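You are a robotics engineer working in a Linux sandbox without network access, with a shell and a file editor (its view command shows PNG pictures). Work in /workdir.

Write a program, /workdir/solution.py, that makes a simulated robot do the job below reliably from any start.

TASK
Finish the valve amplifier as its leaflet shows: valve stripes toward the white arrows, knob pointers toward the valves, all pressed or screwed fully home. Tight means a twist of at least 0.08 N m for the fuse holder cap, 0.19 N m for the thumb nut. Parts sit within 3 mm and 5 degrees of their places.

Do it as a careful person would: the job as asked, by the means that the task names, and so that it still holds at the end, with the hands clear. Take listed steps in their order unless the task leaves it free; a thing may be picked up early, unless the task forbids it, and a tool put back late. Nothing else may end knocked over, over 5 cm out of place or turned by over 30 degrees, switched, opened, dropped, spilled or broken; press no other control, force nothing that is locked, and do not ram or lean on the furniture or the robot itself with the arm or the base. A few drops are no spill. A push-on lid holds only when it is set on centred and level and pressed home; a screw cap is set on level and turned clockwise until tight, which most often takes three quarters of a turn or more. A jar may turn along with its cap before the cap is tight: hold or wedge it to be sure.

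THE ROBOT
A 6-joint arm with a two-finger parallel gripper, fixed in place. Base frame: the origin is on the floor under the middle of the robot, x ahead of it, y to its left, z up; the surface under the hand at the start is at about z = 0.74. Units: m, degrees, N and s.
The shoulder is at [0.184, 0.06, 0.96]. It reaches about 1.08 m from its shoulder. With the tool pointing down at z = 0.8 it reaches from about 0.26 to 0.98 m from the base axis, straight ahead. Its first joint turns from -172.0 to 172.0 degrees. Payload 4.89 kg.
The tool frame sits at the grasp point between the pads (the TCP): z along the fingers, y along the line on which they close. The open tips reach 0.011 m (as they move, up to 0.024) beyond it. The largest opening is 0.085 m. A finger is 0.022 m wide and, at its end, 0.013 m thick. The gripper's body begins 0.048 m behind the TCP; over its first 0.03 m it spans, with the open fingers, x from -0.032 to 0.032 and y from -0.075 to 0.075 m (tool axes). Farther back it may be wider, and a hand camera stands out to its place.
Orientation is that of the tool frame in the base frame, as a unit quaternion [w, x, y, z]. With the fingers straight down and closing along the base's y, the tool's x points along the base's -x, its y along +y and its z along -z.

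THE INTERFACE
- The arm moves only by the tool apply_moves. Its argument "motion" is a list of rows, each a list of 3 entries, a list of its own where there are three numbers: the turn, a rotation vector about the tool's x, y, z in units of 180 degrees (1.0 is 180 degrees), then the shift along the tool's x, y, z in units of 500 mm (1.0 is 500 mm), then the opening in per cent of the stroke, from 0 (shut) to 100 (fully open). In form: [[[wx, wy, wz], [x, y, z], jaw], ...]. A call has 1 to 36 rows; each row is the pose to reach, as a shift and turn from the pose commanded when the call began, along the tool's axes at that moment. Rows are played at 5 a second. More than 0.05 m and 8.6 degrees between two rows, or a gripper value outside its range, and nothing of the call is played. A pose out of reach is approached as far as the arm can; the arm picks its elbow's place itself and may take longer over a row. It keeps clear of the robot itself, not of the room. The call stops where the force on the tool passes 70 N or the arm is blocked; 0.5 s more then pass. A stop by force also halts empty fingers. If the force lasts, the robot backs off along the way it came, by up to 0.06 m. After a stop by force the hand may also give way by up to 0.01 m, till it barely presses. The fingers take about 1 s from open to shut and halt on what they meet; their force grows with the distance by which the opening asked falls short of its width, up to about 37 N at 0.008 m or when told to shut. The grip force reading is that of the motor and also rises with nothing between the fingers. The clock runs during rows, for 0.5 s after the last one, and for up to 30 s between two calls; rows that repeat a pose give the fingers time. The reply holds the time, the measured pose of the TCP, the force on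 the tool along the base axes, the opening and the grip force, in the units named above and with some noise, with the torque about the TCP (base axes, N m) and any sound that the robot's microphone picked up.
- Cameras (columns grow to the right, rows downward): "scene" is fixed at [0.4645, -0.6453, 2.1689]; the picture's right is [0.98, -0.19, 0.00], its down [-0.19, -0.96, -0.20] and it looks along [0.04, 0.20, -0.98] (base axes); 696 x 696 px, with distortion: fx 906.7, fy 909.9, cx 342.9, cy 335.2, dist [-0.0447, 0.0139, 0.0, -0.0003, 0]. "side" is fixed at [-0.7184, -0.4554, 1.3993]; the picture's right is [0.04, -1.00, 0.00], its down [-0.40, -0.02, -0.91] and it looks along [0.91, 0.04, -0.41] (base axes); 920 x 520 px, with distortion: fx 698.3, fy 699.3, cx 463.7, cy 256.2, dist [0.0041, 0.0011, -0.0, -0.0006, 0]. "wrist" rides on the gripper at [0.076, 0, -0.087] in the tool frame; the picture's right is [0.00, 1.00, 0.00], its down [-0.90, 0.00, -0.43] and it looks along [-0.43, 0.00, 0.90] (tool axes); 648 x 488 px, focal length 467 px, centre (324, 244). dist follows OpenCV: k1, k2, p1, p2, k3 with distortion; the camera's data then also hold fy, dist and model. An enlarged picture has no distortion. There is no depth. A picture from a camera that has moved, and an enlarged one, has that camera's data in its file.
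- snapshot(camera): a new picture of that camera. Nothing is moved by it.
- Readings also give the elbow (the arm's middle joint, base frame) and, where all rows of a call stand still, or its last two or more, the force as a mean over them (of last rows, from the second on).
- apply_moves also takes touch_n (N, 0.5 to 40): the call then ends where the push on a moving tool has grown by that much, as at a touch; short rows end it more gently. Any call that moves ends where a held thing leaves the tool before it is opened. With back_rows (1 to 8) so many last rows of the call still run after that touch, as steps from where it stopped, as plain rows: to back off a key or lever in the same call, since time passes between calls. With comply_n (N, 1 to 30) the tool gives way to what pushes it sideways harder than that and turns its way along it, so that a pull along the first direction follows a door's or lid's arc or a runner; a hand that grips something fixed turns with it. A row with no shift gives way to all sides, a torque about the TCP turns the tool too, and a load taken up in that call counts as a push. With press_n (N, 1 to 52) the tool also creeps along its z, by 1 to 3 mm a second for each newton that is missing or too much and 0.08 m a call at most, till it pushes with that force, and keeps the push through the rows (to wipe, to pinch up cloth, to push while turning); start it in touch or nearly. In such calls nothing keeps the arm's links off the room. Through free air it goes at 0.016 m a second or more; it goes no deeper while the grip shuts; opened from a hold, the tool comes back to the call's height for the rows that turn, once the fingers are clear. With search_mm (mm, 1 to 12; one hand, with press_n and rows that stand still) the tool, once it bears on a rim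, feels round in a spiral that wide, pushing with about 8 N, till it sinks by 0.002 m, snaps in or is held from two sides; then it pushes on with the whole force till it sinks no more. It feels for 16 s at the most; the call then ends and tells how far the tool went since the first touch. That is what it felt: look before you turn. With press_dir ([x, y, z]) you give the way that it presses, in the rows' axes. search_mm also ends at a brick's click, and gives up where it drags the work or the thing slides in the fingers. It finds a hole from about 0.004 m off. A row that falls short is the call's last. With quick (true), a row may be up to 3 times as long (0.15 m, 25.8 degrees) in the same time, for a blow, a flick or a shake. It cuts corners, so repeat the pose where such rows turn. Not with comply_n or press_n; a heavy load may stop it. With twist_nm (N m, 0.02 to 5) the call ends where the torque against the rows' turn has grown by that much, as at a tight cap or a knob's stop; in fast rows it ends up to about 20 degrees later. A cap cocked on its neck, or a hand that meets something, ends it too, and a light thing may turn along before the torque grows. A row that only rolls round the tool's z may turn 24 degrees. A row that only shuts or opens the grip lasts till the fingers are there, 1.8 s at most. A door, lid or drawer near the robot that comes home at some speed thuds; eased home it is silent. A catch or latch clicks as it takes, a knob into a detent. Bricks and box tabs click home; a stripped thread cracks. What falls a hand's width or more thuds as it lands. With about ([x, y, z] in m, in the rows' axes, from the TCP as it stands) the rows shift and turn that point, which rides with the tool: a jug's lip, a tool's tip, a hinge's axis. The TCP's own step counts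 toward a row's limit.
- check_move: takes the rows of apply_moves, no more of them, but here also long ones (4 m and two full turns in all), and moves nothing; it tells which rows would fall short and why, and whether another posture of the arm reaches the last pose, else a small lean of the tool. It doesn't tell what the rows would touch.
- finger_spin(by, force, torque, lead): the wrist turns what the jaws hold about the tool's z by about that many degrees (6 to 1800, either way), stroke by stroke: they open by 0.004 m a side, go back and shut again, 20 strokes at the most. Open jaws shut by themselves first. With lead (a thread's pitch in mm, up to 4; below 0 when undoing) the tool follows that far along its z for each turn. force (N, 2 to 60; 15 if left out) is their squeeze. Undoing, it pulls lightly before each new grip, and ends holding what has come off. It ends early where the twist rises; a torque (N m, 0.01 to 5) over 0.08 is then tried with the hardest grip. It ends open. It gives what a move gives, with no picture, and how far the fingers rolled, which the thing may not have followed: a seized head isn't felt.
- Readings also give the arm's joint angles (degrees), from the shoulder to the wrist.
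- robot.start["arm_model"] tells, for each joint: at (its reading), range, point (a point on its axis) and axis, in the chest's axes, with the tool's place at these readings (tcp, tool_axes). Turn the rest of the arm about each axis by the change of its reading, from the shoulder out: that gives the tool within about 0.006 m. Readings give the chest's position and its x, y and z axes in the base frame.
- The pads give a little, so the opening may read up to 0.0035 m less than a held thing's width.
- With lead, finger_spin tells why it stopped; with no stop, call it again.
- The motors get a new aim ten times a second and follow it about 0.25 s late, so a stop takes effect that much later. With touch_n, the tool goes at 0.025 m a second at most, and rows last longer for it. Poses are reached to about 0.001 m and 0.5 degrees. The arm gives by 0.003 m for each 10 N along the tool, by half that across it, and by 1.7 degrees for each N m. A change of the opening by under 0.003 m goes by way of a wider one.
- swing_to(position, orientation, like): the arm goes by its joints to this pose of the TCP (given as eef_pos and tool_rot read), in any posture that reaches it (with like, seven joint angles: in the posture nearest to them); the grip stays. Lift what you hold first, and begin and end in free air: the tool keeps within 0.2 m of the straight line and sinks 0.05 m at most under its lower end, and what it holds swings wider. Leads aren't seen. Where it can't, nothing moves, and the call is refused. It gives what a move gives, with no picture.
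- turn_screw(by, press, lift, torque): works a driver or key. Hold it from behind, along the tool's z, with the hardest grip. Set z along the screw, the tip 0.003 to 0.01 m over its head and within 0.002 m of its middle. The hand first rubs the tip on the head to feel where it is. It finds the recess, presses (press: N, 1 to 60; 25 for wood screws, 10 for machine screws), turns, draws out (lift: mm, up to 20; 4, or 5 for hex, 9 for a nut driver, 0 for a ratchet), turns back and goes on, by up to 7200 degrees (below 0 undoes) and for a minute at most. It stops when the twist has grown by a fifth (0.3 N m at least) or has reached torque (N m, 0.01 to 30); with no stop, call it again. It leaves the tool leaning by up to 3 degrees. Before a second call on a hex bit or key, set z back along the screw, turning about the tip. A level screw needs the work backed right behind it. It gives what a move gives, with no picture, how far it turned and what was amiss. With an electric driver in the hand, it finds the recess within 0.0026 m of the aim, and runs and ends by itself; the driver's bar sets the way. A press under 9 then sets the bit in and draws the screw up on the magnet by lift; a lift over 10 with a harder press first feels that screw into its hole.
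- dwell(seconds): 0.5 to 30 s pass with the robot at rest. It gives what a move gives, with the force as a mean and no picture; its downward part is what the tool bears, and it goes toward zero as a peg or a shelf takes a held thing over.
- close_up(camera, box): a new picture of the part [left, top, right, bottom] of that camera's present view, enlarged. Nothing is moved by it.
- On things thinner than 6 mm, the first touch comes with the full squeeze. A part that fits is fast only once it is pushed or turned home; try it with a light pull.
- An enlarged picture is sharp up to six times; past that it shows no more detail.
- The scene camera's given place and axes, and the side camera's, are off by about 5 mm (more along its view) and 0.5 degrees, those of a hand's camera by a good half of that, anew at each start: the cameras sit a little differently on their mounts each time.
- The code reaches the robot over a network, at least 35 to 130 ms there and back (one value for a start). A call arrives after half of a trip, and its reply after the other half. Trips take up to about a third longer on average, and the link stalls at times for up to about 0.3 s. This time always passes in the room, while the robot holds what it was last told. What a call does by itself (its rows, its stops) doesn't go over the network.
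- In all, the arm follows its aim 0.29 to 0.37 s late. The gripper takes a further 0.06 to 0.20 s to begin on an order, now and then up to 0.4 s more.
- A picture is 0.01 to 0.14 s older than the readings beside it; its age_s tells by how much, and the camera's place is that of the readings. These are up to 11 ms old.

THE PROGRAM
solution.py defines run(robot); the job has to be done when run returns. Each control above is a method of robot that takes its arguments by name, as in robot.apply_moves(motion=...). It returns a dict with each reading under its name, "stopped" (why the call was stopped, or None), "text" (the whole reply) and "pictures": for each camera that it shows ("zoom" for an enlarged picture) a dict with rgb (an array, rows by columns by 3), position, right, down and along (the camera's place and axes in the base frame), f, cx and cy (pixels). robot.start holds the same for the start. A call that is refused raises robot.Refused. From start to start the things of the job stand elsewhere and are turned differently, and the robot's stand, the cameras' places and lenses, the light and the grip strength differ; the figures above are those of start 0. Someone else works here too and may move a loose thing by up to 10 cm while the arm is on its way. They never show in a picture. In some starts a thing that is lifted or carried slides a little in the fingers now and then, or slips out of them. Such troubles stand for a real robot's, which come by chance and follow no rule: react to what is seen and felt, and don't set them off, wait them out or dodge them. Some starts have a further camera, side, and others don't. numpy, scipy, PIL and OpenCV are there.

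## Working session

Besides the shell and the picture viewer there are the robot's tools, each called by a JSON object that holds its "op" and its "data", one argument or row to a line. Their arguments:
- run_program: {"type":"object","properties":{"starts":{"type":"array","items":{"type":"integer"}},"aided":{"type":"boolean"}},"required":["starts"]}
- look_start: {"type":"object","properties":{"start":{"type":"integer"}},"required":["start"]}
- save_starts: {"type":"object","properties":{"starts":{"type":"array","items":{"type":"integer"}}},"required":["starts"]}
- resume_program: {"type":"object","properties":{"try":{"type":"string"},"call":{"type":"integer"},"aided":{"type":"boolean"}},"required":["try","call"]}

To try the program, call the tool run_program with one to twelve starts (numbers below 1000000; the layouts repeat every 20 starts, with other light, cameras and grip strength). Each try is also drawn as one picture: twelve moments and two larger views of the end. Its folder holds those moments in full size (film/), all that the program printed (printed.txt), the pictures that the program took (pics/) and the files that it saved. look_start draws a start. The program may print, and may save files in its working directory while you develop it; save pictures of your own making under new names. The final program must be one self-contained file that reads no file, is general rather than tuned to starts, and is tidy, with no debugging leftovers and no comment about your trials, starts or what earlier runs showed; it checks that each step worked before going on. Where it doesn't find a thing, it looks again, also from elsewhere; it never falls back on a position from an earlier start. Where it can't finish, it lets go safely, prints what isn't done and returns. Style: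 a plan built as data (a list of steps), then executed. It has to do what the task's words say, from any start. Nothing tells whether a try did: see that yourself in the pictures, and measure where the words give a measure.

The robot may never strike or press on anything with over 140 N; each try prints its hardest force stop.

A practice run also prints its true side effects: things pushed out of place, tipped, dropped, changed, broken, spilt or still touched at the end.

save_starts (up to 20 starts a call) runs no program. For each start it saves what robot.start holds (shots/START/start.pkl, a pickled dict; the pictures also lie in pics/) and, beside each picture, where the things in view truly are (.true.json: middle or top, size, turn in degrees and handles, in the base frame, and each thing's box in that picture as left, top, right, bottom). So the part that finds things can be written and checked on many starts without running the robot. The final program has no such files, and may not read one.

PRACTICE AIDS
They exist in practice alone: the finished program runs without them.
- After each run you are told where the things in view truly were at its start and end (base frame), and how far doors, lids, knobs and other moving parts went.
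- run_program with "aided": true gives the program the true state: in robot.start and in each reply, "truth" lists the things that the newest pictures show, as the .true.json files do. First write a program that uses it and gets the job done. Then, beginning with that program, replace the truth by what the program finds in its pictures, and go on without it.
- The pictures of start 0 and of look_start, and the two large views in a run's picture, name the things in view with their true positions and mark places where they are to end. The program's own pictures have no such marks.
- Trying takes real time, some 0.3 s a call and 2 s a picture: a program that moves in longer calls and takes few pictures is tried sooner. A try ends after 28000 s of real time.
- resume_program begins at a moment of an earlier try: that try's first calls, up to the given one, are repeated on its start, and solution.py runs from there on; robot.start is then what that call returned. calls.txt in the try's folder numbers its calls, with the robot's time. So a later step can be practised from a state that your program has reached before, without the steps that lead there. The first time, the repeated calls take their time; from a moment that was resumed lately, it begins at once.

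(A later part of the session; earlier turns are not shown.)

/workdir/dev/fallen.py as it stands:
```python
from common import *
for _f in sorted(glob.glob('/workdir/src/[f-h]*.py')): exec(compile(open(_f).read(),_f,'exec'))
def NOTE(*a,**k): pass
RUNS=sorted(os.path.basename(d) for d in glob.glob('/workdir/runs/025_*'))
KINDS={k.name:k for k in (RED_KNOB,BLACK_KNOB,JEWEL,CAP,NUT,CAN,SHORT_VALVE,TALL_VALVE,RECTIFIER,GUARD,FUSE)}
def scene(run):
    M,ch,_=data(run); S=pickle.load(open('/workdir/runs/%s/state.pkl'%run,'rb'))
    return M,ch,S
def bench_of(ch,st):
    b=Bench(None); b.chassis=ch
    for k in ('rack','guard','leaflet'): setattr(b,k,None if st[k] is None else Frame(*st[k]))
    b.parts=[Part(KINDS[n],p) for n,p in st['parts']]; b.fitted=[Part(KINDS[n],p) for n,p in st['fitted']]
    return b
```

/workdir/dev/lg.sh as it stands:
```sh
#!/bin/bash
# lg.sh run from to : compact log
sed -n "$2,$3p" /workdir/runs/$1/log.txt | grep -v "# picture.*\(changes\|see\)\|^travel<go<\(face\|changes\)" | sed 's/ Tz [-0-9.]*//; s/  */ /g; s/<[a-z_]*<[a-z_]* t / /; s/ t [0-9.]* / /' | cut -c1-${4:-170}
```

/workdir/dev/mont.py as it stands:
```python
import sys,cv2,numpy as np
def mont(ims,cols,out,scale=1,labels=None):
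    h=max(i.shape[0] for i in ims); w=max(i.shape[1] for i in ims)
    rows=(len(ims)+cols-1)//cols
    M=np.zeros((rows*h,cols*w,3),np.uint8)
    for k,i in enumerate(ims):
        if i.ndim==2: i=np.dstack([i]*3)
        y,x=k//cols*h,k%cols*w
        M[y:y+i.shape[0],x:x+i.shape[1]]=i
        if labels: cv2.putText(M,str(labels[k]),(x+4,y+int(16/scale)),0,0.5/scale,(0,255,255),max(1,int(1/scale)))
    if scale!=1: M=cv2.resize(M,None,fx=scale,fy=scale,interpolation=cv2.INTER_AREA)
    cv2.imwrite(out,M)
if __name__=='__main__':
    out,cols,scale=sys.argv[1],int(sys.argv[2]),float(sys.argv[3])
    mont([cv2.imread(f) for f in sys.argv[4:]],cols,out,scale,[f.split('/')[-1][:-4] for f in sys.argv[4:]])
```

```bash
cd /workdir; ls runs | tail -20; for r in 028_start131 028_start120 028_start127 028_start123; do echo "=== $r"; grep -n '\* \(!!\|locate\|shift\)\|truth [a-z]\|DROP\|RESULT' runs/$r/log.txt | cut -c1-260; done
```

```text
027_start125
027_start126
027_start127
027_start128
027_start129
027_start130
027_start131
028_start120
028_start121
028_start122
028_start123
028_start124
028_start125
028_start126
028_start127
028_start128
028_start129
028_start130
028_start131
029_start122
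=== 028_start131
286:DROP shield can at [170.4  57.  296. ] 9
287:  * !! forced drop
327:  * locate shield can 0.47 [192.  56.  19.] [246.1  71.   12.2] 40.31 None
328:    truth valve shield can [220.9  64.4  43.8] tilt 40 | middle [220.   63.3  44.2]
329:  * shift {'worth': np.float64(27.24481851356211), 'tcp': array([ 388.7, -576. ,  796.9]), 'heading': np.float64(56.5582984515753), 'lean': 0.0, 'release': np.float64(-40.31475568071352), 'foot': array([  0.2,   0. , -58.1]), 'upright': True} [311. -42.   
353:  * locate shield can 0.69 [311. -42.  19.] [310.5 -42.1  -0.9] 0.02 None
354:    truth valve shield can [311.7 -42.   41.8] tilt 0 | middle [310.5 -42.1  41.1]
479:DROP black knob at [176.6 -58.  256.3] 9
480:  * !! forced drop
507:  * locate black knob 0.55 [198.  -81.    9.5] [198.2 -82.1  18.5] 177.42 None
508:    truth pointer knob [199.4 -80.8   8.8] tilt 180 | middle [197.8 -81.9   9. ]
509:  * shift {'worth': np.float64(11.997819642774187), 'tcp': array([ 294. , -470.6,  762.8]), 'heading': np.float64(222.95611461642088), 'lean': 62.0, 'release': np.float64(-30.235207807385336), 'foot': array([ 14.3,   0. , -28.4]), 'upright': False} [386.9 
538:  * locate black knob 0.74 [386.9 -61.7   9.5] [377.3 -62.8  11. ] 91.42 None
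539:    truth pointer knob [388.7 -62.3  11.8] tilt 90 | middle [386.8 -63.   10.8]
540:  * shift {'worth': np.float64(25.09207498583352), 'tcp': array([ 159.8, -606.6,  762.8]), 'heading': np.float64(-141.38512039299601), 'lean': 62.0, 'release': np.float64(-29.415131094999012), 'foot': array([ 12.3,   0. , -27.5]), 'upright': True} [386.9 -
566:  * locate black knob 0.77 [386.9 -61.7   9.5] [386.  -61.4   0.5] 1.08 None
567:    truth pointer knob [388.  -61.7   8.8] tilt 0 | middle [386.1 -61.5  10. ]
688:DROP lamp jewel at [213.5  -6.4 253.4] 6
689:  * !! forced drop
714:  * locate lamp jewel 0.43 [196. -58.  10.] [195.1 -57.8   0.5] 1.27 None
715:    truth lamp jewel [196.6 -56.2   9.8] tilt 0 | middle [194.9 -57.7  10.5]
725:  * !! the fingers met something beside the lamp jewel
750:  * locate lamp jewel 0.41 [196. -58.  10.] [195.  -57.7   0.2] 1.46 None
751:    truth lamp jewel [196.6 -56.2   9.8] tilt 0 | middle [194.8 -57.6  10.2]
759:  * !! the lamp jewel is not where it was seen
784:  * locate lamp jewel 0.44 [196. -58.  10.] [195.9 -57.6  -0.1] 5.23 None
785:    truth lamp jewel [196.6 -56.2   9.8] tilt 0 | middle [195.  -57.5   9.8]
793:  * !! the lamp jewel is not where it was seen
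1020:  * !! the guard is not where it was seen
1066:  * locate thumb nut 0.60 [250.   70.    7.5] [249.2  68.3  -0.1] 0.50 None
1081:DROP thumb nut at [-63.3   5.9 249.4] 14
1082:  * !! forced drop
1148:  * locate thumb nut 0.75 [ 14.    8.  199.5] [ 13.7   9.4 189.3] 3.20 None
1149:    truth valve guard [  0.8  -0.  181.8] tilt 0 | middle [ 13.7   9.  196.8]
1150:    truth valve shield can [-50.3  -0.2 103.8] tilt 0 | middle [ 13.7   9.  196.8]
1151:    truth short preamp valve [-50.3  -0.2 101.8] tilt 0 | middle [ 13.7   9.  196.8]
1152:    truth tall power valve [  1.4   0.7 112.8] tilt 0 | middle [ 13.7   9.  196.8]
1153:    truth tall power valve [ 53.3   0.2 112.8] tilt 0 | middle [ 13.7   9.  196.8]
1154:    truth pointer knob [ 27.7 -56.6  74.8] tilt 0 | middle [ 13.7   9.  196.8]
1155:  * shift {'worth': np.float64(30.439010389085023), 'tcp': array([ 506. , -410.3,  954.8]), 'heading': np.float64(215.8328254969217), 'lean': 0.0, 'release': np.float64(0.0), 'foot': array([  0. ,   0. , -25.3]), 'upright': True} [386.9 -61.7   0. ] -90.0
1181:  * locate thumb nut 0.73 [386.9 -61.7   7.5] [386.8 -61.5  -0.8] 1.23 None
1297:DROP thumb nut at [247.6  69.  129.2] 1
1298:  * !! forced drop
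1322:  * locate thumb nut 0.54 [248.   68.    7.5] [248.7  67.7  -0.3] 0.05 None
1417:RESULT ['shield can x1 ok', 'black knob x1 ok', 'lamp jewel x1 FAILED', 'thumb nut x1 ok', 'thumb nut x1 ok']
=== 028_start120
304:DROP shield can at [-52.6  -0.7 268.1] 12
305:  * !! forced drop
379:  * locate shield can 0.11 [272. 186.  16.] [240.7 268.   23.7] 93.55 None
389:  * locate shield can 0.59 [ 32. 132.  16.] [ 87.3 120.6  19.7] 90.71 None
390:    truth valve shield can [ 51.2 141.9  18.7] tilt 90 | middle [ 50.7 141.3  19.2]
391:  * !! there is no room to take the fallen shield can
465:  * locate shield can 0.59 [ 32. 134.  16.] [ 87.  120.5  20.1] 90.97 None
466:    truth valve shield can [ 51.2 141.9  18.7] tilt 90 | middle [ 50.4 141.2  19.4]
467:  * !! there is no room to take the fallen shield can
541:  * locate shield can 0.13 [272. 188.  16.] [252.9 182.7  41.2] 104.34 None
551:  * locate shield can 0.58 [ 32. 132.  16.] [ 87.3 120.7  19.6] 90.44 None
552:    truth valve shield can [ 51.2 141.9  18.7] tilt 90 | middle [ 50.7 141.3  19.3]
553:  * !! there is no room to take the fallen shield can
1010:DROP thumb nut at [349.9 107.  168. ] 2
1011:  * !! forced drop
1043:  * locate thumb nut 0.75 [336.  136.    7.5] [335.9 137.4  14. ] 179.62 None
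1044:  * shift {'worth': np.float64(4.7889771734718165), 'tcp': array([ 309.2, -692.9,  762.8]), 'heading': np.float64(140.18808354964702), 'lean': 62.0, 'release': np.float64(-27.90242384562626), 'foot': array([ 16.1,   0. , -27.5]), 'upright': False} [368.4 
1050:  * !! the fingers met something beside the thumb nut
1082:  * locate thumb nut 0.75 [336.  138.    7.5] [336.  137.3  13.9] 179.88 None
1083:  * shift {'worth': np.float64(4.738979638614277), 'tcp': array([ 303.2, -698.2,  762.8]), 'heading': np.float64(167.86048639682406), 'lean': 62.0, 'release': np.float64(-27.885189727666443), 'foot': array([ 16.1,   0. , -29.7]), 'upright': False} [368.4 
1103:  * locate thumb nut 0.66 [368.4   1.2   7.5] [361.7   3.8  12.1] 90.72 None
1104:  * shift {'worth': np.float64(25.886573993871682), 'tcp': array([ 201.4, -599. ,  767.8]), 'heading': np.float64(347.11388118373407), 'lean': -35.0, 'release': np.float64(55.72394872860417), 'foot': array([-15.8,   0. , -23.7]), 'upright': True} [368.4  
1114:  * !! the part slipped out of the fingers
1175:  * !! the arm was stopped on its way: out of reach, approached as far as the arm can: row 6 (row 6: the arm would meet the robot's body; short by 0.008 m and 4.0 degrees)
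1225:  * !! the arm was stopped on its way: out of reach, approached as far as the arm can: row 6 (row 6: the arm would meet the robot's body; short by 0.005 m and 2.0 degrees)
1286:  * !! the arm was stopped on its way: out of reach, approached as far as the arm can: row 6 (row 6: the arm would meet the robot's body; short by 0.004 m and 2.0 degrees)
1347:  * !! the arm was stopped on its way: out of reach, approached as far as the arm can: row 6 (row 6: the arm would meet the robot's body; short by 0.004 m and 2.0 degrees)
1408:  * !! the arm was stopped on its way: out of reach, approached as far as the arm can: row 7 (row 7: the arm would meet the robot's body; short by 0.019 m and 9.0 degrees)
1423:RESULT ['shield can x1 FAILED', 'thumb nut x1 FAILED', 'thumb nut x0 FAILED']
=== 028_start127
809:DROP thumb nut at [319.8  44.2 254.1] 5
810:  * !! forced drop
833:  * locate thumb nut 0.75 [366.   52.    7.5] [365.1  50.5  -0.3] 0.40 None
951:DROP thumb nut at [168.8  29.3 249.6] 7
952:  * !! forced drop
1016:  * locate thumb nut 0.45 [150.   36.   72.5] [153.   35.1  78.3] 176.02 None
1017:    truth bulbous rectifier valve [105.6   0.  119.2] tilt 0 | middle [152.6  35.4  70.8]
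1018:  * !! there is no room to take the fallen thumb nut
1082:  * locate thumb nut 0.44 [150.   36.   72.5] [152.9  34.9  77.2] 179.40 None
1083:    truth bulbous rectifier valve [105.6   0.  119.2] tilt 0 | middle [152.8  34.9  69.7]
1084:  * !! there is no room to take the fallen thumb nut
1148:  * locate thumb nut 0.42 [150.   36.   72.5] [152.9  34.6  77.6] 176.46 None
1149:    truth bulbous rectifier valve [105.6   0.  119.2] tilt 0 | middle [152.8  35.   70.1]
1150:  * !! there is no room to take the fallen thumb nut
1165:RESULT ['thumb nut x1 ok', 'thumb nut x1 FAILED']
=== 028_start123
454:DROP red knob at [109.8 -34.3 254.3] 9
455:  * !! forced drop
526:  * locate red knob 0.74 [172. -16.  74.] [175.4 -14.6  61.5] 2.46 None
527:    truth bulbous rectifier valve [105.1   0.3 118.9] tilt 1 | middle [175.1 -14.8  71. ]
528:    truth pointer knob [175.4 -14.   70.9] tilt 0 | middle [175.1 -14.8  71. ]
529:  * shift {'worth': np.float64(29.479729102338577), 'tcp': array([ 490.8, -480. ,  829.3]), 'heading': np.float64(212.96457105319763), 'lean': 40.0, 'release': np.float64(40.63719347776387), 'foot': array([ -8.1,   0. , -27.5]), 'upright': True} [366.8 -75
558:  * locate red knob 0.83 [366.8 -75.7   9.5] [367.4 -75.   -0.2] 3.78 None
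559:    truth pointer knob [367.6 -75.4   8.9] tilt 0 | middle [367.6 -75.6   9.3]
601:  * !! the lamp jewel is not where it was seen
627:  * locate lamp jewel 0.58 [340.   6.  10.] [340.2   7.3  -0.9] 1.31 None
628:    truth lamp jewel [340.    7.8   9.9] tilt 0 | middle [340.4   7.2   9.1]
629:    truth fuse holder cap [382.9  35.3  14.9] tilt 0 | middle [340.4   7.2   9.1]
645:DROP lamp jewel at [297.1  -2.7 253.1] 5
646:  * !! forced drop
672:  * locate lamp jewel 0.62 [380.  12.  10.] [390.9  12.5  10.5] 93.83 None
673:    truth lamp jewel [380.8  11.9   9.9] tilt 90 | middle [381.   11.5   9.9]
674:    truth fuse holder cap [382.9  35.3  14.9] tilt 0 | middle [381.   11.5   9.9]
675:  * !! there is no room to take the fallen lamp jewel
701:  * locate lamp jewel 0.62 [380.  12.  10.] [390.9  12.8  10.4] 93.30 None
702:    truth lamp jewel [380.8  11.9   9.9] tilt 90 | middle [381.   11.7   9.9]
703:    truth fuse holder cap [382.9  35.3  14.9] tilt 0 | middle [381.   11.7   9.9]
704:  * !! there is no room to take the fallen lamp jewel
759:DROP fuse holder cap at [135.7 -57.2 191.7] 12
760:  * !! forced drop
829:  * locate fuse holder cap -0.03 [ 152. -224.   11.] [ 134.8 -229.9   32.4] 92.00 None
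830:  * !! no fuse holder cap was found
899:  * locate fuse holder cap -0.01 [ 152. -224.   11.] [ 137.8 -244.4   11.8] 58.13 None
900:  * !! no fuse holder cap was found
969:  * locate fuse holder cap -0.01 [ 152. -224.   11.] [ 138.  -183.8   22.7] 114.48 None
978:  * locate fuse holder cap 0.06 [ -82. -250.   11.] [ -88.1 -270.9    8.5] 61.81 None
979:    truth fuse holder cap [-111.4 -201.4 -729.1] tilt 90 | middle [ -87.9 -258.1   15.4]
980:  * !! no fuse holder cap was found
1034:DROP thumb nut at [178.4  69.9 250.9] 6
1035:  * !! forced drop
1070:  * locate thumb nut 0.76 [338.   32.    7.5] [338.8  32.3  14.1] 178.58 None
1071:    truth lamp jewel [380.8  11.9   9.9] tilt 90 | middle [338.8  32.1   6.6]
1072:  * shift {'worth': np.float64(4.703937443124774), 'tcp': array([ 535.1, -638.5,  764.5]), 'heading': np.float64(384.20754200283994), 'lean': 55.0, 'release': np.float64(-36.23211444964568), 'foot': array([ 18. ,   0. , -26.9]), 'upright': False} [301.4 -
1095:  * locate thumb nut 0.67 [301.4 -94.1   7.5] [ 305.5 -100.8   12. ] 89.60 None
1096:  * shift {'worth': np.float64(25.925141192138845), 'tcp': array([ 419.3, -597. ,  767.7]), 'heading': np.float64(173.02085476638874), 'lean': -35.0, 'release': np.float64(54.6023438676217), 'foot': array([-15.4,   0. , -24.1]), 'upright': True} [301.4 -9
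1117:  * locate thumb nut 0.76 [301.4 -94.1   7.5] [301.5 -93.7  -0.4] 0.10 None
1214:DROP thumb nut at [176.1  29.  250.4] 11
1215:  * !! forced drop
1250:  * locate thumb nut 0.81 [268.  -22.    7.5] [267.3 -22.2  14.2] 179.80 None
1251:  * shift {'worth': np.float64(5.263571437097237), 'tcp': array([ 467.7, -573.5,  764.5]), 'heading': np.float64(-145.72617980565064), 'lean': 55.0, 'release': np.float64(-34.799798361512956), 'foot': array([ 17.5,   0. , -27.1]), 'upright': False} [334.2
1276:  * locate thumb nut 0.63 [334.2 -85.    7.5] [335.9 -76.5  12. ] 91.25 None
1277:  * shift {'worth': np.float64(24.859763691635465), 'tcp': array([ 392.2, -624.2,  767.7]), 'heading': np.float64(352.4709093886584), 'lean': -35.0, 'release': np.float64(56.250250392917394), 'foot': array([-16.1,   0. , -23.6]), 'upright': True} [334.2 -
1304:  * locate thumb nut 0.77 [334.2 -85.    7.5] [334.8 -85.1  -0.5] 0.07 None
1391:RESULT ['red knob x1 ok', 'lamp jewel x1 FAILED', 'fuse holder cap x1 FAILED', 'thumb nut x1 ok', 'thumb nut x1 ok']
```

```bash
cd /workdir; cat dev/show.py dev/replay.py; cat dev/smoke.py
```

```text
import sys,pickle,glob,os,cv2,numpy as np
sys.path.insert(0,os.path.dirname(__file__))
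from mont import mont
def load(d):
    if os.path.isdir('/workdir/runs/'+d): d='/workdir/runs/'+d
    if not os.path.isdir(d): d=sorted(glob.glob('/workdir/runs/'+d+'*'))[-1]
    M=[]
    for name in sorted(glob.glob(d+'/meta*.pks')):
        f=open(name,'rb')
        while True:
            try: m=pickle.load(f)
            except Exception: break
            m['rgb']=cv2.imdecode(m.pop('png'),1); M.append(m)
    return M
if __name__=='__main__':
    M=load(sys.argv[1]); pats=sys.argv[4:]
    I=[i for i,m in enumerate(M) if not pats or str(i) in pats or any(p in m['tag'] for p in pats if not p.isdigit())]
    mont([M[i]['rgb'][...,::-1] for i in I],int(sys.argv[2]),'/tmp/a.png',float(sys.argv[3]),['%d %s'%(i,M[i]['tag']) for i in I])
from fallen import *
import re
NAME={'short preamp valve':SHORT_VALVE,'tall power valve':TALL_VALVE,'bulbous rectifier valve':RECTIFIER,'valve shield can':CAN,'pointer knob':RED_KNOB,'lamp jewel':JEWEL,'fuse holder cap':CAP,'thumb nut':NUT,'fuse':FUSE,'valve guard':GUARD}
class R: pass
def replay(run,line):
    """a rescuer with the bench as it about was at a line of the log"""
    L=open('/workdir/runs/%s/log.txt'%run).read().split('\n'); M,ch,_=data(run)
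    num=lambda s:[float(x) for x in re.findall(r'-?\d+\.?\d*',s)]
    r=R(); r.start=pickle.load(open('/workdir/shots/0/start.pkl','rb')); f=Rescuer(r); b=f.bench; b.chassis=ch
    l=num([x for x in L if '* leaflet' in x][0]); b.leaflet=Frame(ch.world(*l[1:4]),ch.yaw+l[4]); b.rack=Frame(ch.world(-270,40),ch.yaw+90)
    done=[x for x in L[:line] if re.match(r'  \* == .* 0$',x)]
    exec(open('/workdir/src/i_plan.py').read(),globals())
    for _,k,spot,_ in PLAN[:len(done)-1]: b.fitted.append(Part(k,np.array([*spot,GRIPS[k].seat-(THREADS[k].depth if k in THREADS else 0)])))
    for k in LOOSE_STOCK:
        x=[x for x in L if x.startswith('  * %s [('%k.name)][0]; v=num(x.replace('float64',''))
        for j in range(len(v)//3):
            p=ch.world(*v[3*j+1:3*j+3]); (b.parts.append(Part(k,p)) if j<b.stock(k)-(k is PLAN[len(done)-1][1]) else b.vacated.append(p))
    b.grey=table_grey(M[10]['view'])
    return f,M,ch,L
import os,pickle,runpy,tempfile
os.chdir(tempfile.mkdtemp())
class Done(BaseException): pass
class R:
    class Refused(Exception): pass
    start=pickle.load(open('/workdir/shots/0/start.pkl','rb')); n=0
    def apply_moves(self,**k): return dict(self.start,text='',stopped=None)
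    def snapshot(self,camera):
        self.n+=1
        if self.n>1: raise Done
        return self.start
try: runpy.run_path('/workdir/solution.py')['run'](R()); print('SMOKE: returned early!'); print(open('log.txt').read()[-1500:])
except Done: print('smoke ok')
```

```bash
cd /workdir; dev/lg.sh 028_start131 668 800; echo; dev/lg.sh 028_start131 1005 1030; echo; dev/lg.sh 028_start123 590 605
```

```text
 * lowered red knob -0.39 heard: snap 
move 964.6 [ 26.4 -57. 98.5] h -14.6 F [ 0.1 0.1 -2.6] w 23.5 42.6 
set_jaw 966.1 [ 27.1 -57.6 98.9] h -14.6 F [ 0.1 0.7 -0.3] w 36.4 0.1 
move 969.1 [ 27.4 -57.2 120.3] h -14.6 F [-0.6 0.3 -0.5] w 36.4 0.0 
 # picture 119 look_at<examine<push_on<carry_out
 * gap red knob 0.62 [0.1 0. 0.1] 1.25 -0.27 | truth [-0.5 -0.4] top -0.8 yaw -140.0 tilt 0
 * == lamp jewel 0
travel 972.6 [246.8 2.6 246.1] h -59.8 F [-0.3 0. -0.5] w 32.2 0.1 
 # picture 120 look_at<inspect<take<push_on
 * inspect lamp jewel 0.54 [ 0.4 -1.3 0. ] | truth [-0.7 0.3] top -0.2 yaw -130.0 tilt 0
 * way 9.25 -55.00
travel 976.4 [246.6 5.2 55.7] h -54.8 F [ 0.3 -0.5 0.5] w 32.2 0.1 
 # picture 121 look_at<inspect<grasp<take
 * inspect lamp jewel 0.59 [ 0.3 -0.3 0. ] | truth [-1. 0.5] top -0.2 yaw -130.0 tilt 0
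feel 978.9 [246.5 6.1 31.2] h -54.8 F [-0.8 0.6 0.1] w 32.2 0.0 
set_jaw 980.5 [246.5 6.1 31.3] h -54.8 F [ 0. -0.1 0.9] w 20.1 42.5 
 # picture 122 look_at<measure_hold<grasp<take
 * hold lamp jewel 0.62 [ -0.2 -0. -31.3] [ 0.2 -0. 0. ] | truth [-0.4 -0.2] top -0.2 yaw -130.0 tilt 0
move 982.2 [246.6 5.9 50.7] h -54.8 F [ 0.4 -0.3 0.3] w 20.1 42.9 
let_fall<set_on 985.1 [213.5 -6.4 253.4] h -38.9 F [ 0.3 -0.4 -0.2] w 29.4 0.1 ['heard: thud']
DROP lamp jewel at [213.5 -6.4 253.4] 6
 * !! forced drop
 * == lamp jewel 1
set_jaw 986.2 [213.5 -6.4 253.4] h -38.9 F [ 0.6 -1. -0.3] w 37.9 0.0 
travel 988.0 [214.5 -7.1 275.6] h -38.8 F [-0.1 0.2 -0.2] w 37.9 0.1 
set_jaw 989.8 [214.5 -7.1 275.6] h -38.8 F [0.3 0.7 0.3] w 85.1 0.1 
 * panel 0.70 [ 0.4 -0.3 0. ]
 * lamp jewel [(0.81, array([196., -58.]))]
 * fuse holder cap [(0.84, array([312., 60.]))]
 * thumb nut [(0.93, array([362., 34.])), (0.92, array([250., 70.]))]
 # picture 127 look_at<locate<locate<find_stray
 # picture 128 look_at<locate<locate<find_stray
 # picture 129 look_at<locate<locate<find_stray
 # picture 130 look_at<locate<locate<find_stray
 * locate lamp jewel 0.43 [196. -58. 10.] [195.1 -57.8 0.5] 1.27 None
 truth lamp jewel [196.6 -56.2 9.8] tilt 0 | middle [194.9 -57.7 10.5]
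travel 1035.5 [194.7 -58.4 245.4] h 90.2 F [ 0.4 -0.2 0.1] w 32.2 0.0 
 # picture 131 look_at<inspect<take<push_on
 * inspect lamp jewel 0.54 [-0.1 -0.2 0. ] | truth [ 0.4 -0.9] top -0.2 yaw -123.0 tilt 0
 * way 1.17 90.00
travel 1039.4 [195.2 -57.5 55.1] h 90.2 F [ 0.4 -0.4 0.1] w 32.2 0.0 
 # picture 132 look_at<inspect<grasp<take
 * inspect lamp jewel 0.61 [-0.2 0.3 0. ] | truth [ 0.6 -1.2] top -0.2 yaw -123.0 tilt 0
feel 1041.2 [195.5 -57.2 47.2] h 90.2 F [-0.3 -0.1 0.1] w 32.3 0.1 ["stopped in row 5: the force on the tool changed by as much as was asked; the commanded pose now lies 
feel 1042.4 [195.4 -57.6 46.9] h 90.2 F [-0.4 -0.3 0.3] w 32.6 0.0 ["stopped in row 3: the force on the tool changed by as much as was asked; the commanded pose now lies 
 * !! the fingers met something beside the lamp jewel
 * == lamp jewel 2
set_jaw 1043.6 [195.3 -58.5 46.6] h 90.2 F [ 0.1 0. -0.5] w 41.1 0.0 
travel 1046.3 [196. -58.9 275. ] h 90.2 F [-0.1 0.5 -0.6] w 41.1 0.0 
set_jaw 1048.1 [196. -58.9 274.9] h 90.2 F [-0.1 -0.5 0.7] w 85.3 0.0 
 * panel 0.70 [ 0.2 -0.2 0. ]
 * lamp jewel [(0.79, array([196., -58.]))]
 * fuse holder cap [(0.85, array([312., 60.]))]
 * thumb nut [(0.93, array([250., 70.])), (0.93, array([362., 34.]))]
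 # picture 137 look_at<locate<locate<find_stray
 # picture 138 look_at<locate<locate<find_stray
 # picture 139 look_at<locate<locate<find_stray
 # picture 140 look_at<locate<locate<find_stray
 * locate lamp jewel 0.41 [196. -58. 10.] [195. -57.7 0.2] 1.46 None
 truth lamp jewel [196.6 -56.2 9.8] tilt 0 | middle [194.8 -57.6 10.2]
travel 1090.8 [192.8 -57.6 244.6] h -90.2 F [-0.4 -0.1 -0.4] w 32.1 0.1 
 # picture 141 look_at<inspect<take<push_on
 * inspect lamp jewel 0.40 [ 0. -0.9 0. ] | truth [ 0.1 -0.3] top -0.2 yaw -123.0 tilt 0
 * way 1.31 -90.00
travel 1094.5 [194.9 -57.4 55.1] h -90.2 F [0.3 0.3 0.3] w 32.1 0.2 
 # picture 142 look_at<inspect<grasp<take
 * inspect lamp jewel 0.13 [ 3.2 -0.8 0. ] | truth [-3.1 0.4] top -0.2 yaw -123.0 tilt 0
 * !! the lamp jewel is not where it was seen
 * == lamp jewel 3
set_jaw 1095.8 [194.8 -57.4 55.1] h -90.2 F [ 0.3 -0.3 0.7] w 39.8 0.1 
travel 1098.3 [195.4 -58. 274.3] h -90.2 F [ 0.3 0. -0.6] w 39.8 0.0 
set_jaw 1099.9 [195.4 -57.9 274.3] h -90.2 F [-0.3 0.3 0. ] w 85.2 0.1 
 * panel 0.70 [ 0.3 -0.3 0. ]
 * lamp jewel [(0.78, array([196., -58.]))]
 * fuse holder cap [(0.85, array([312., 60.]))]
 * thumb nut [(0.93, array([362., 34.])), (0.92, array([250., 70.]))]
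 # picture 147 look_at<locate<locate<find_stray
 # picture 148 look_at<locate<locate<find_stray
 # picture 149 look_at<locate<locate<find_stray
 # picture 150 look_at<locate<locate<find_stray
 * locate lamp jewel 0.44 [196. -58. 10.] [195.9 -57.6 -0.1] 5.23 None
 truth lamp jewel [196.6 -56.2 9.8] tilt 0 | middle [195. -57.5 9.8]
travel 1156.3 [195. -58.3 243.9] h -89.9 F [ 0.2 -0.7 -0.1] w 32.2 0.1 
 # picture 151 look_at<inspect<take<push_on
 * inspect lamp jewel 0.40 [-0.1 -0.5 0. ] | truth [ 0.4 -0.5] top -0.2 yaw -123.0 tilt 0
 * way 1.39 -90.00
travel 1160.0 [196.1 -58. 54.4] h -89.9 F [ 0.7 -0.1 -0.1] w 32.2 0.1 
 # picture 152 look_at<inspect<grasp<take
 * inspect lamp jewel 0.12 [3.7 0.1 0. ] | truth [-3.3 -0.6] top -0.2 yaw -123.0 tilt 0
 * !! the lamp jewel is not where it was seen
Traceback (most recent call last):
 File "solution.py", line 2185, in run
 carry_out(f, action, kind, spot)
 ~~~~~~~~~^^^^^^^^^^^^^^^^^^^^^^^
 File "solution.py", line 2081, in carry_out
 raise Trouble('the %s could not be fitted' % kind.name)
<run_path>.Trouble: the lamp jewel could not be fitted

turn 1481.0 [135.1 -56.7 107.8] h -135.9 F [0.1 0.1 2.1] w 22.0 43.1 
 * tighten [ 6 17]
 * seated fuse holder cap 1068.80 
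set_jaw 1482.5 [135.1 -56.7 107.2] h -136.1 F [-0.3 -0.1 -0.3] w 33.7 0.1 
move 1485.5 [134.3 -57.4 137.7] h -136.1 F [-0.6 -0.8 0. ] w 33.7 0.0 
 # picture 163 look_at<examine<screw_on<carry_out
 * gap fuse holder cap 0.68 [-0.1 -0.6 0.9] 0.00 None | truth [0. 0.4] top -0.0 yaw 120.0 tilt 0
 * == valve guard 0
 # picture 164 check_chassis<lay_on<carry_out
 * panel 0.68 [ 0.8 -0.2 0. ]
travel 1500.4 [-380.2 18.6 63.5] h 5.4 F [ 0.4 -0.3 -0.2] w 65.5 0.1 
 # picture 166 take_guard<lay_on<carry_out
 * guard 0.31
 * !! the guard is not where it was seen
 * == valve guard 1
set_jaw 1502.0 [-380.3 18.6 63.6] h 5.4 F [ 0.3 0.4 -0.4] w 73.5 0.0 
travel 1504.6 [-381.8 18. 274.9] h 5.4 F [-0.4 -0.7 -0.2] w 73.5 0.0 
set_jaw 1505.7 [-381.8 18. 274.8] h 5.4 F [-1.2 0.5 0.4] w 84.9 0.1 
 * panel 0.69 [ 0.1 -0.4 0. ]
 * guard 0.88

move 841.8 [ 26.9 -57.3 120.7] h -15.8 F [ 0.1 -0.2 0.3] w 36.8 0.1 
 # picture 117 look_at<examine<push_on<carry_out
 * gap red knob 0.62 [ 0. 0. -0.6] 1.18 -1.06 | truth [-0. -0.] top -0.1 yaw -98.0 tilt 0
 * == lamp jewel 0
travel 845.5 [265.1 4.3 247.6] h -0.4 F [-0.7 -0.3 0.4] w 31.4 0.3 
 # picture 118 look_at<inspect<take<push_on
 * inspect lamp jewel 0.54 [0. 0.6 0. ] | truth [-0.8 0.4] top -0.1 yaw -63.0 tilt 0
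 * way 9.60 -30.00
travel 850.0 [264.1 4.3 56.5] h -30.4 F [0.7 0.8 0. ] w 31.4 0.0 
 # picture 119 look_at<inspect<grasp<take
 * inspect lamp jewel 0.03 [3.8 3. 0. ]
 * !! the lamp jewel is not where it was seen
 * == lamp jewel 1
set_jaw 851.4 [264.1 4.3 56.5] h -30.4 F [-0.6 0.9 0. ] w 39.5 0.1 
travel 854.0 [265.6 4.1 275.3] h -30.4 F [-0.7 -0.2 -0.1] w 39.5 0.1 
set_jaw 855.8 [265.6 4.1 275.2] h -30.4 F [ 0.2 0. -0.3] w 85.2 0.0 
```

```bash
cd /workdir; for r in 028_start130 028_start128 028_start121; do echo "=== $r"; grep -n '\* \(!!\|locate\|shift\)\|truth [a-z]\|DROP\|RESULT' runs/$r/log.txt | sed "s/np.float64//g; s/array//g; s/\([0-9]\.[0-9]\)[0-9]*/\1/g" | cut -c1-250; done
```

```text
=== 028_start130
274:  * !! the part slipped out of the fingers
354:  * locate shield can 0.5 [402. 168.  16.] [395.3 150.1  18.3] 90.3 None
355:    truth valve shield can [409.1 189.6  18.9] tilt 90 | middle [408.1 190.1  18.1]
356:  * shift {'worth': (16.5), 'tcp': ([ 297.2, -734.4,  768.5]), 'heading': (-65.5), 'lean': -20.0, 'release': (-20.3), 'foot': ([  4.8,   0. , -29.3]), 'upright': False} [347.  49.   0.] 0.0
383:  * locate shield can 0.6 [347.  49.  19.] [348.3   6.4  19.2] 90.4 None
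384:    truth valve shield can [348.7  48.6  18.9] tilt 90 | middle [348.1  48.4  18.9]
385:  * shift {'worth': (17.6), 'tcp': ([ 248.3, -593.4,  770. ]), 'heading': (-47.4), 'lean': 0.0, 'release': (-0.4), 'foot': ([  0.1,   0. , -29.9]), 'upright': False} [347.  49.   0.] 0.0
406:  * locate shield can 0.6 [347.  49.  19.] [346.4   8.   19.3] 90.5 None
407:    truth valve shield can [347.2  49.9  18.9] tilt 90 | middle [346.4  50.   19. ]
408:  * shift {'worth': (17.6), 'tcp': ([ 250.6, -593.5,  770. ]), 'heading': (-47.8), 'lean': 0.0, 'release': (-0.5), 'foot': ([  0.1,   0. , -29.9]), 'upright': False} [347.  49.   0.] 0.0
433:  * locate shield can 0.6 [347.  49.  19.] [348.1   6.9  19. ] 90.0 None
434:    truth valve shield can [348.7  48.6  18.9] tilt 90 | middle [347.8  48.9  19. ]
435:  * shift {'worth': (17.6), 'tcp': ([ 248.8, -593.6,  770. ]), 'heading': (-47.3), 'lean': 0.0, 'release': (-0.0), 'foot': ([  0. ,   0. , -29.9]), 'upright': False} [347.  49.   0.] 0.0
455:  * locate shield can 0.6 [347.  49.  19.] [346.6   7.   19.1] 90.1 None
456:    truth valve shield can [347.3  48.5  18.9] tilt 90 | middle [346.5  49.   19. ]
457:  * shift {'worth': (17.6), 'tcp': ([ 249.9, -592.8,  770. ]), 'heading': (-47.6), 'lean': 0.0, 'release': (-0.1), 'foot': ([  0. ,   0. , -29.9]), 'upright': False} [347.  49.   0.] 0.0
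477:  * locate shield can 0.6 [347.  49.  19.] [346.9   7.3  19.1] 90.2 None
478:    truth valve shield can [348.   49.3  18.9] tilt 90 | middle [346.8  49.3  18.9]
479:  * shift {'worth': (17.6), 'tcp': ([ 249.9, -593.3,  770. ]), 'heading': (-47.5), 'lean': 0.0, 'release': (-0.2), 'foot': ([  0. ,   0. , -29.9]), 'upright': False} [347.  49.   0.] 0.0
495:  * !! the shield can is not where it was seen
575:  * locate shield can 0.2 [-252.  128.   36.] [-268.4  106.8   40.1] 106.2 None
585:  * locate shield can 0.6 [336.  44.  16.] [346.1   6.9  18.9] 89.6 None
586:    truth valve shield can [346.5  49.2  18.9] tilt 90 | middle [345.9  48.9  19.2]
587:  * shift {'worth': (17.6), 'tcp': ([ 250.2, -592.4,  770.3]), 'heading': (-47.5), 'lean': 0.0, 'release': (0.3), 'foot': ([ -0.1,   0. , -29.9]), 'upright': False} [347.  49.   0.] 0.0
610:  * locate shield can 0.6 [347.  49.  19.] [346.7   7.4  19.1] 90.3 None
611:    truth valve shield can [347.2  49.9  18.9] tilt 90 | middle [346.5  49.4  18.8]
612:  * shift {'worth': (17.6), 'tcp': ([ 250.2, -593.1,  769.9]), 'heading': (-47.4), 'lean': 0.0, 'release': (-0.3), 'foot': ([  0.1,   0. , -29.9]), 'upright': False} [347.  49.   0.] 0.0
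634:  * locate shield can 0.6 [347.  49.  19.] [348.2   6.5  19.2] 90.4 None
635:    truth valve shield can [348.7  48.6  18.9] tilt 90 | middle [348.1  48.5  18.9]
636:  * shift {'worth': (17.6), 'tcp': ([ 248.4, -593.5,  769.9]), 'heading': (-47.6), 'lean': 0.0, 'release': (-0.4), 'foot': ([  0.1,   0. , -29.9]), 'upright': False} [347.  49.   0.] 0.0
661:  * locate shield can 0.6 [347.  49.  19.] [343.5   7.2  19.2] 90.2 None
662:    truth valve shield can [344.4  49.8  18.9] tilt 90 | middle [343.6  49.2  19. ]
663:  * shift {'worth': (17.6), 'tcp': ([ 252.2, -591. ,  770. ]), 'heading': (-47.8), 'lean': 0.0, 'release': (-0.2), 'foot': ([  0.1,   0. , -29.9]), 'upright': False} [347.  49.   0.] 0.0
669:  * !! the fingers missed the shield can
749:  * locate shield can 0.2 [-252.  126.   36.] [-268.6  107.    40.9] 106.7 None
759:  * locate shield can 0.2 [-240.    4.   36.] [-288.    13.3   65.5] 112.7 None
768:  * locate shield can 0.6 [356. -32.  16.] [372.9 -80.5  19. ] 89.8 None
769:    truth valve shield can [373.5 -38.7  18.9] tilt 90 | middle [372.4 -38.5  19. ]
770:    truth pointer knob [303.1 -47.8   8.9] tilt 0 | middle [372.4 -38.5  19. ]
771:  * shift {'worth': (31.0), 'tcp': ([ 177.6, -551.5,  767.3]), 'heading': (132.9), 'lean': -42.0, 'release': (47.8), 'foot': ([ -8.1,   0. , -50.3]), 'upright': True} [347.   48.5   0. ] -165.0
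780:  * !! the part slipped out of the fingers
841:  * locate shield can 0.2 [-254.  126.   36.] [-267.5  104.9   39.4] 103.5 None
850:  * locate shield can 0.6 [326.  14.  16.] [314.8  58.   19.4] 90.3 None
851:    truth valve shield can [335.2  20.3  18.9] tilt 90 | middle [334.6  21.   19.2]
852:    truth pointer knob [303.1 -47.8   8.9] tilt 0 | middle [334.6  21.   19.2]
853:  * shift {'worth': (31.0), 'tcp': ([ 232. , -561.3,  767.4]), 'heading': (340.3), 'lean': -42.0, 'release': (48.3), 'foot': ([ -8.1,   0. , -50.2]), 'upright': True} [347.   48.5   0. ] 30.0
861:  * !! the part slipped out of the fingers
941:  * locate shield can 0.6 [306.  52.  16.] [305.6  76.1  19.4] 90.2 None
942:    truth valve shield can [325.8  38.3  18.9] tilt 90 | middle [324.5  38.7  19.2]
943:    truth pointer knob [247.6  17.5   8.9] tilt 0 | middle [324.5  38.7  19.2]
944:  * shift {'worth': (31.0), 'tcp': ([ 251.5, -567.4,  767.4]), 'heading': (339.0), 'lean': -42.0, 'release': (48.2), 'foot': ([ -8.1,   0. , -50.3]), 'upright': True} [347.  49.   0.] 30.0
965:  * locate shield can 0.6 [347.  49.  19.] [347.   49.7  -0.9] 0.1 None
966:    truth valve shield can [348.   49.3  41.9] tilt 0 | middle [347.   49.6  41.1]
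1456:DROP thumb nut at [ 90.5 146.5 250.2] 13
1457:  * !! forced drop
1481:  * locate thumb nut 0.7 [120.  168.    7.5] [120.7 166.1  -0.5] 0.4 None
1587:DROP thumb nut at [148.    6.2 250.3] 25
1588:  * !! forced drop
1660:  * locate thumb nut 0.7 [144.   18.  199.5] [144.8  23.1 189.2] 1.8 None
1661:    truth bulbous rectifier valve [104.7  -0.  118.9] tilt 0 | middle [145.   23.  196.7]
1662:  * shift {'worth': (30.4), 'tcp': ([ 381.6, -438.1,  954.7]), 'heading': (-58.1), 'lean': 0.0, 'release': (0.4), 'foot': ([ -0.2,   0. , -25.4]), 'upright': True} [335.4  25.    0. ] -15.0
1686:  * locate thumb nut 0.7 [335.4  25.    7.5] [333.7  23.9  -0.4] 4.8 None
1773:RESULT ['shield can x0 FAILED', 'thumb nut x1 ok', 'thumb nut x1 ok']
=== 028_start128
341:DROP red knob at [132.1 -36.  258.5] 9
342:  * !! forced drop
556:  * !! no red knob was found
618:  * !! no red knob was found
680:  * !! no red knob was found
742:  * !! no red knob was found
1058:DROP thumb nut at [300.4 279.9 168.9] 2
1059:  * !! forced drop
1091:  * locate thumb nut 0.7 [326.  320.    7.5] [325.1 319.2  -0.7] 0.4 None
1191:DROP thumb nut at [170.7 203.6 168.3] 2
1192:  * !! forced drop
1224:  * locate thumb nut 0.8 [124.  194.    7.5] [123.8 194.8  14. ] 179.6 None
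1225:  * shift {'worth': (4.7), 'tcp': ([ 499.3, -551.1,  762.4]), 'heading': (380.9), 'lean': 62.0, 'release': (-27.9), 'foot': ([ 16. ,   0. , -27.5]), 'upright': False} [380.7  57.6   0. ] 45.0
1236:  * !! the part slipped out of the fingers
1263:  * !! the arm was stopped on its way: out of reach, approached as far as the arm can: row 10 (row 10: the arm would meet the robot's body; short by 0.0 m and 3.0 degrees)
1267:  * !! the arm was stopped on its way: out of reach, approached as far as the arm can: row 1 (row 1: the arm would meet the robot's body; short by 0.0 m and 0.0 degrees)
1312:    f.clear_hand(); print(out); LOG('RESULT', out)
=== 028_start121
239:  * !! the rectifier valve does not sit straight in the fingers
320:  * locate rectifier valve 0.2 [-214.  132.   36.] [-220.   130.9   47. ] 113.4 12.6
321:    truth bulbous rectifier valve [-180.3  126.4   28. ] tilt 110 | middle [-175.2  127.2   27.5]
322:  * !! there is no room to take the fallen rectifier valve
393:  * locate rectifier valve 0.2 [-214.  128.   36.] [-220.8  128.3   42.7] 110.4 6.3
394:    truth bulbous rectifier valve [-180.3  126.4   28. ] tilt 110 | middle [-174.9  126.3   25.6]
395:  * !! there is no room to take the fallen rectifier valve
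466:  * locate rectifier valve 0.2 [-214.  134.   36.] [-220.9  128.    41.8] 109.8 91.0
467:    truth bulbous rectifier valve [-180.3  126.4   28. ] tilt 110 | middle [-174.8  126.2   25.2]
471:  * !! the arm was stopped on its way: out of reach, approached as far as the arm can: row 21 (row 21: the arm would meet the robot's body; short by 0.0 m and 8.0 degrees)
585:  * !! the red knob is not where it was seen
612:  * locate red knob 0.8 [ 214.  -108.     9.5] [ 213.7 -106.     0.2] 1.1 None
613:    truth pointer knob [ 214.7 -106.3    9. ] tilt 0 | middle [ 213.8 -106.2    9.7]
614:    truth pointer knob [259.2 -62.5   9. ] tilt 0 | middle [ 213.8 -106.2    9.7]
615:    truth pointer knob [ 266.1 -141.     9. ] tilt 0 | middle [ 213.8 -106.2    9.7]
1037:DROP thumb nut at [-63.2   7.7 251.8] 13
1038:  * !! forced drop
1102:  * locate thumb nut 0.7 [ -2.   16.  199.5] [ -2.8  18.3 189.4] 1.2 None
1103:    truth valve guard [  0.2  -1.4 182. ] tilt 0 | middle [ -2.8  18.1 196.9]
1104:    truth short preamp valve [-51.1  -0.9 102. ] tilt 0 | middle [ -2.8  18.1 196.9]
1105:    truth valve shield can [-51.1  -0.9 104. ] tilt 0 | middle [ -2.8  18.1 196.9]
1106:    truth tall power valve [  1.   -0.8 113. ] tilt 0 | middle [ -2.8  18.1 196.9]
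1107:    truth tall power valve [ 53.   -0.6 113. ] tilt 0 | middle [ -2.8  18.1 196.9]
1108:  * shift {'worth': (30.4), 'tcp': ([ 492.2, -374.7,  954.6]), 'heading': (249.4), 'lean': 0.0, 'release': (0.0), 'foot': ([ -0. ,   0. , -25.2]), 'upright': True} [355.4 -28.    0. ] -75.0
1139:  * locate thumb nut 0.7 [355.4 -28.    7.5] [356.2 -27.8  -0.9] 1.2 None
1250:DROP thumb nut at [188.2 106.3 249.6] 6
1251:  * !! forced drop
1274:  * locate thumb nut 0.7 [212.  172.    7.5] [211.7 171.6   0. ] 0.6 None
1372:RESULT ['rectifier valve x0 FAILED', 'thumb nut x1 ok', 'thumb nut x1 ok']
```

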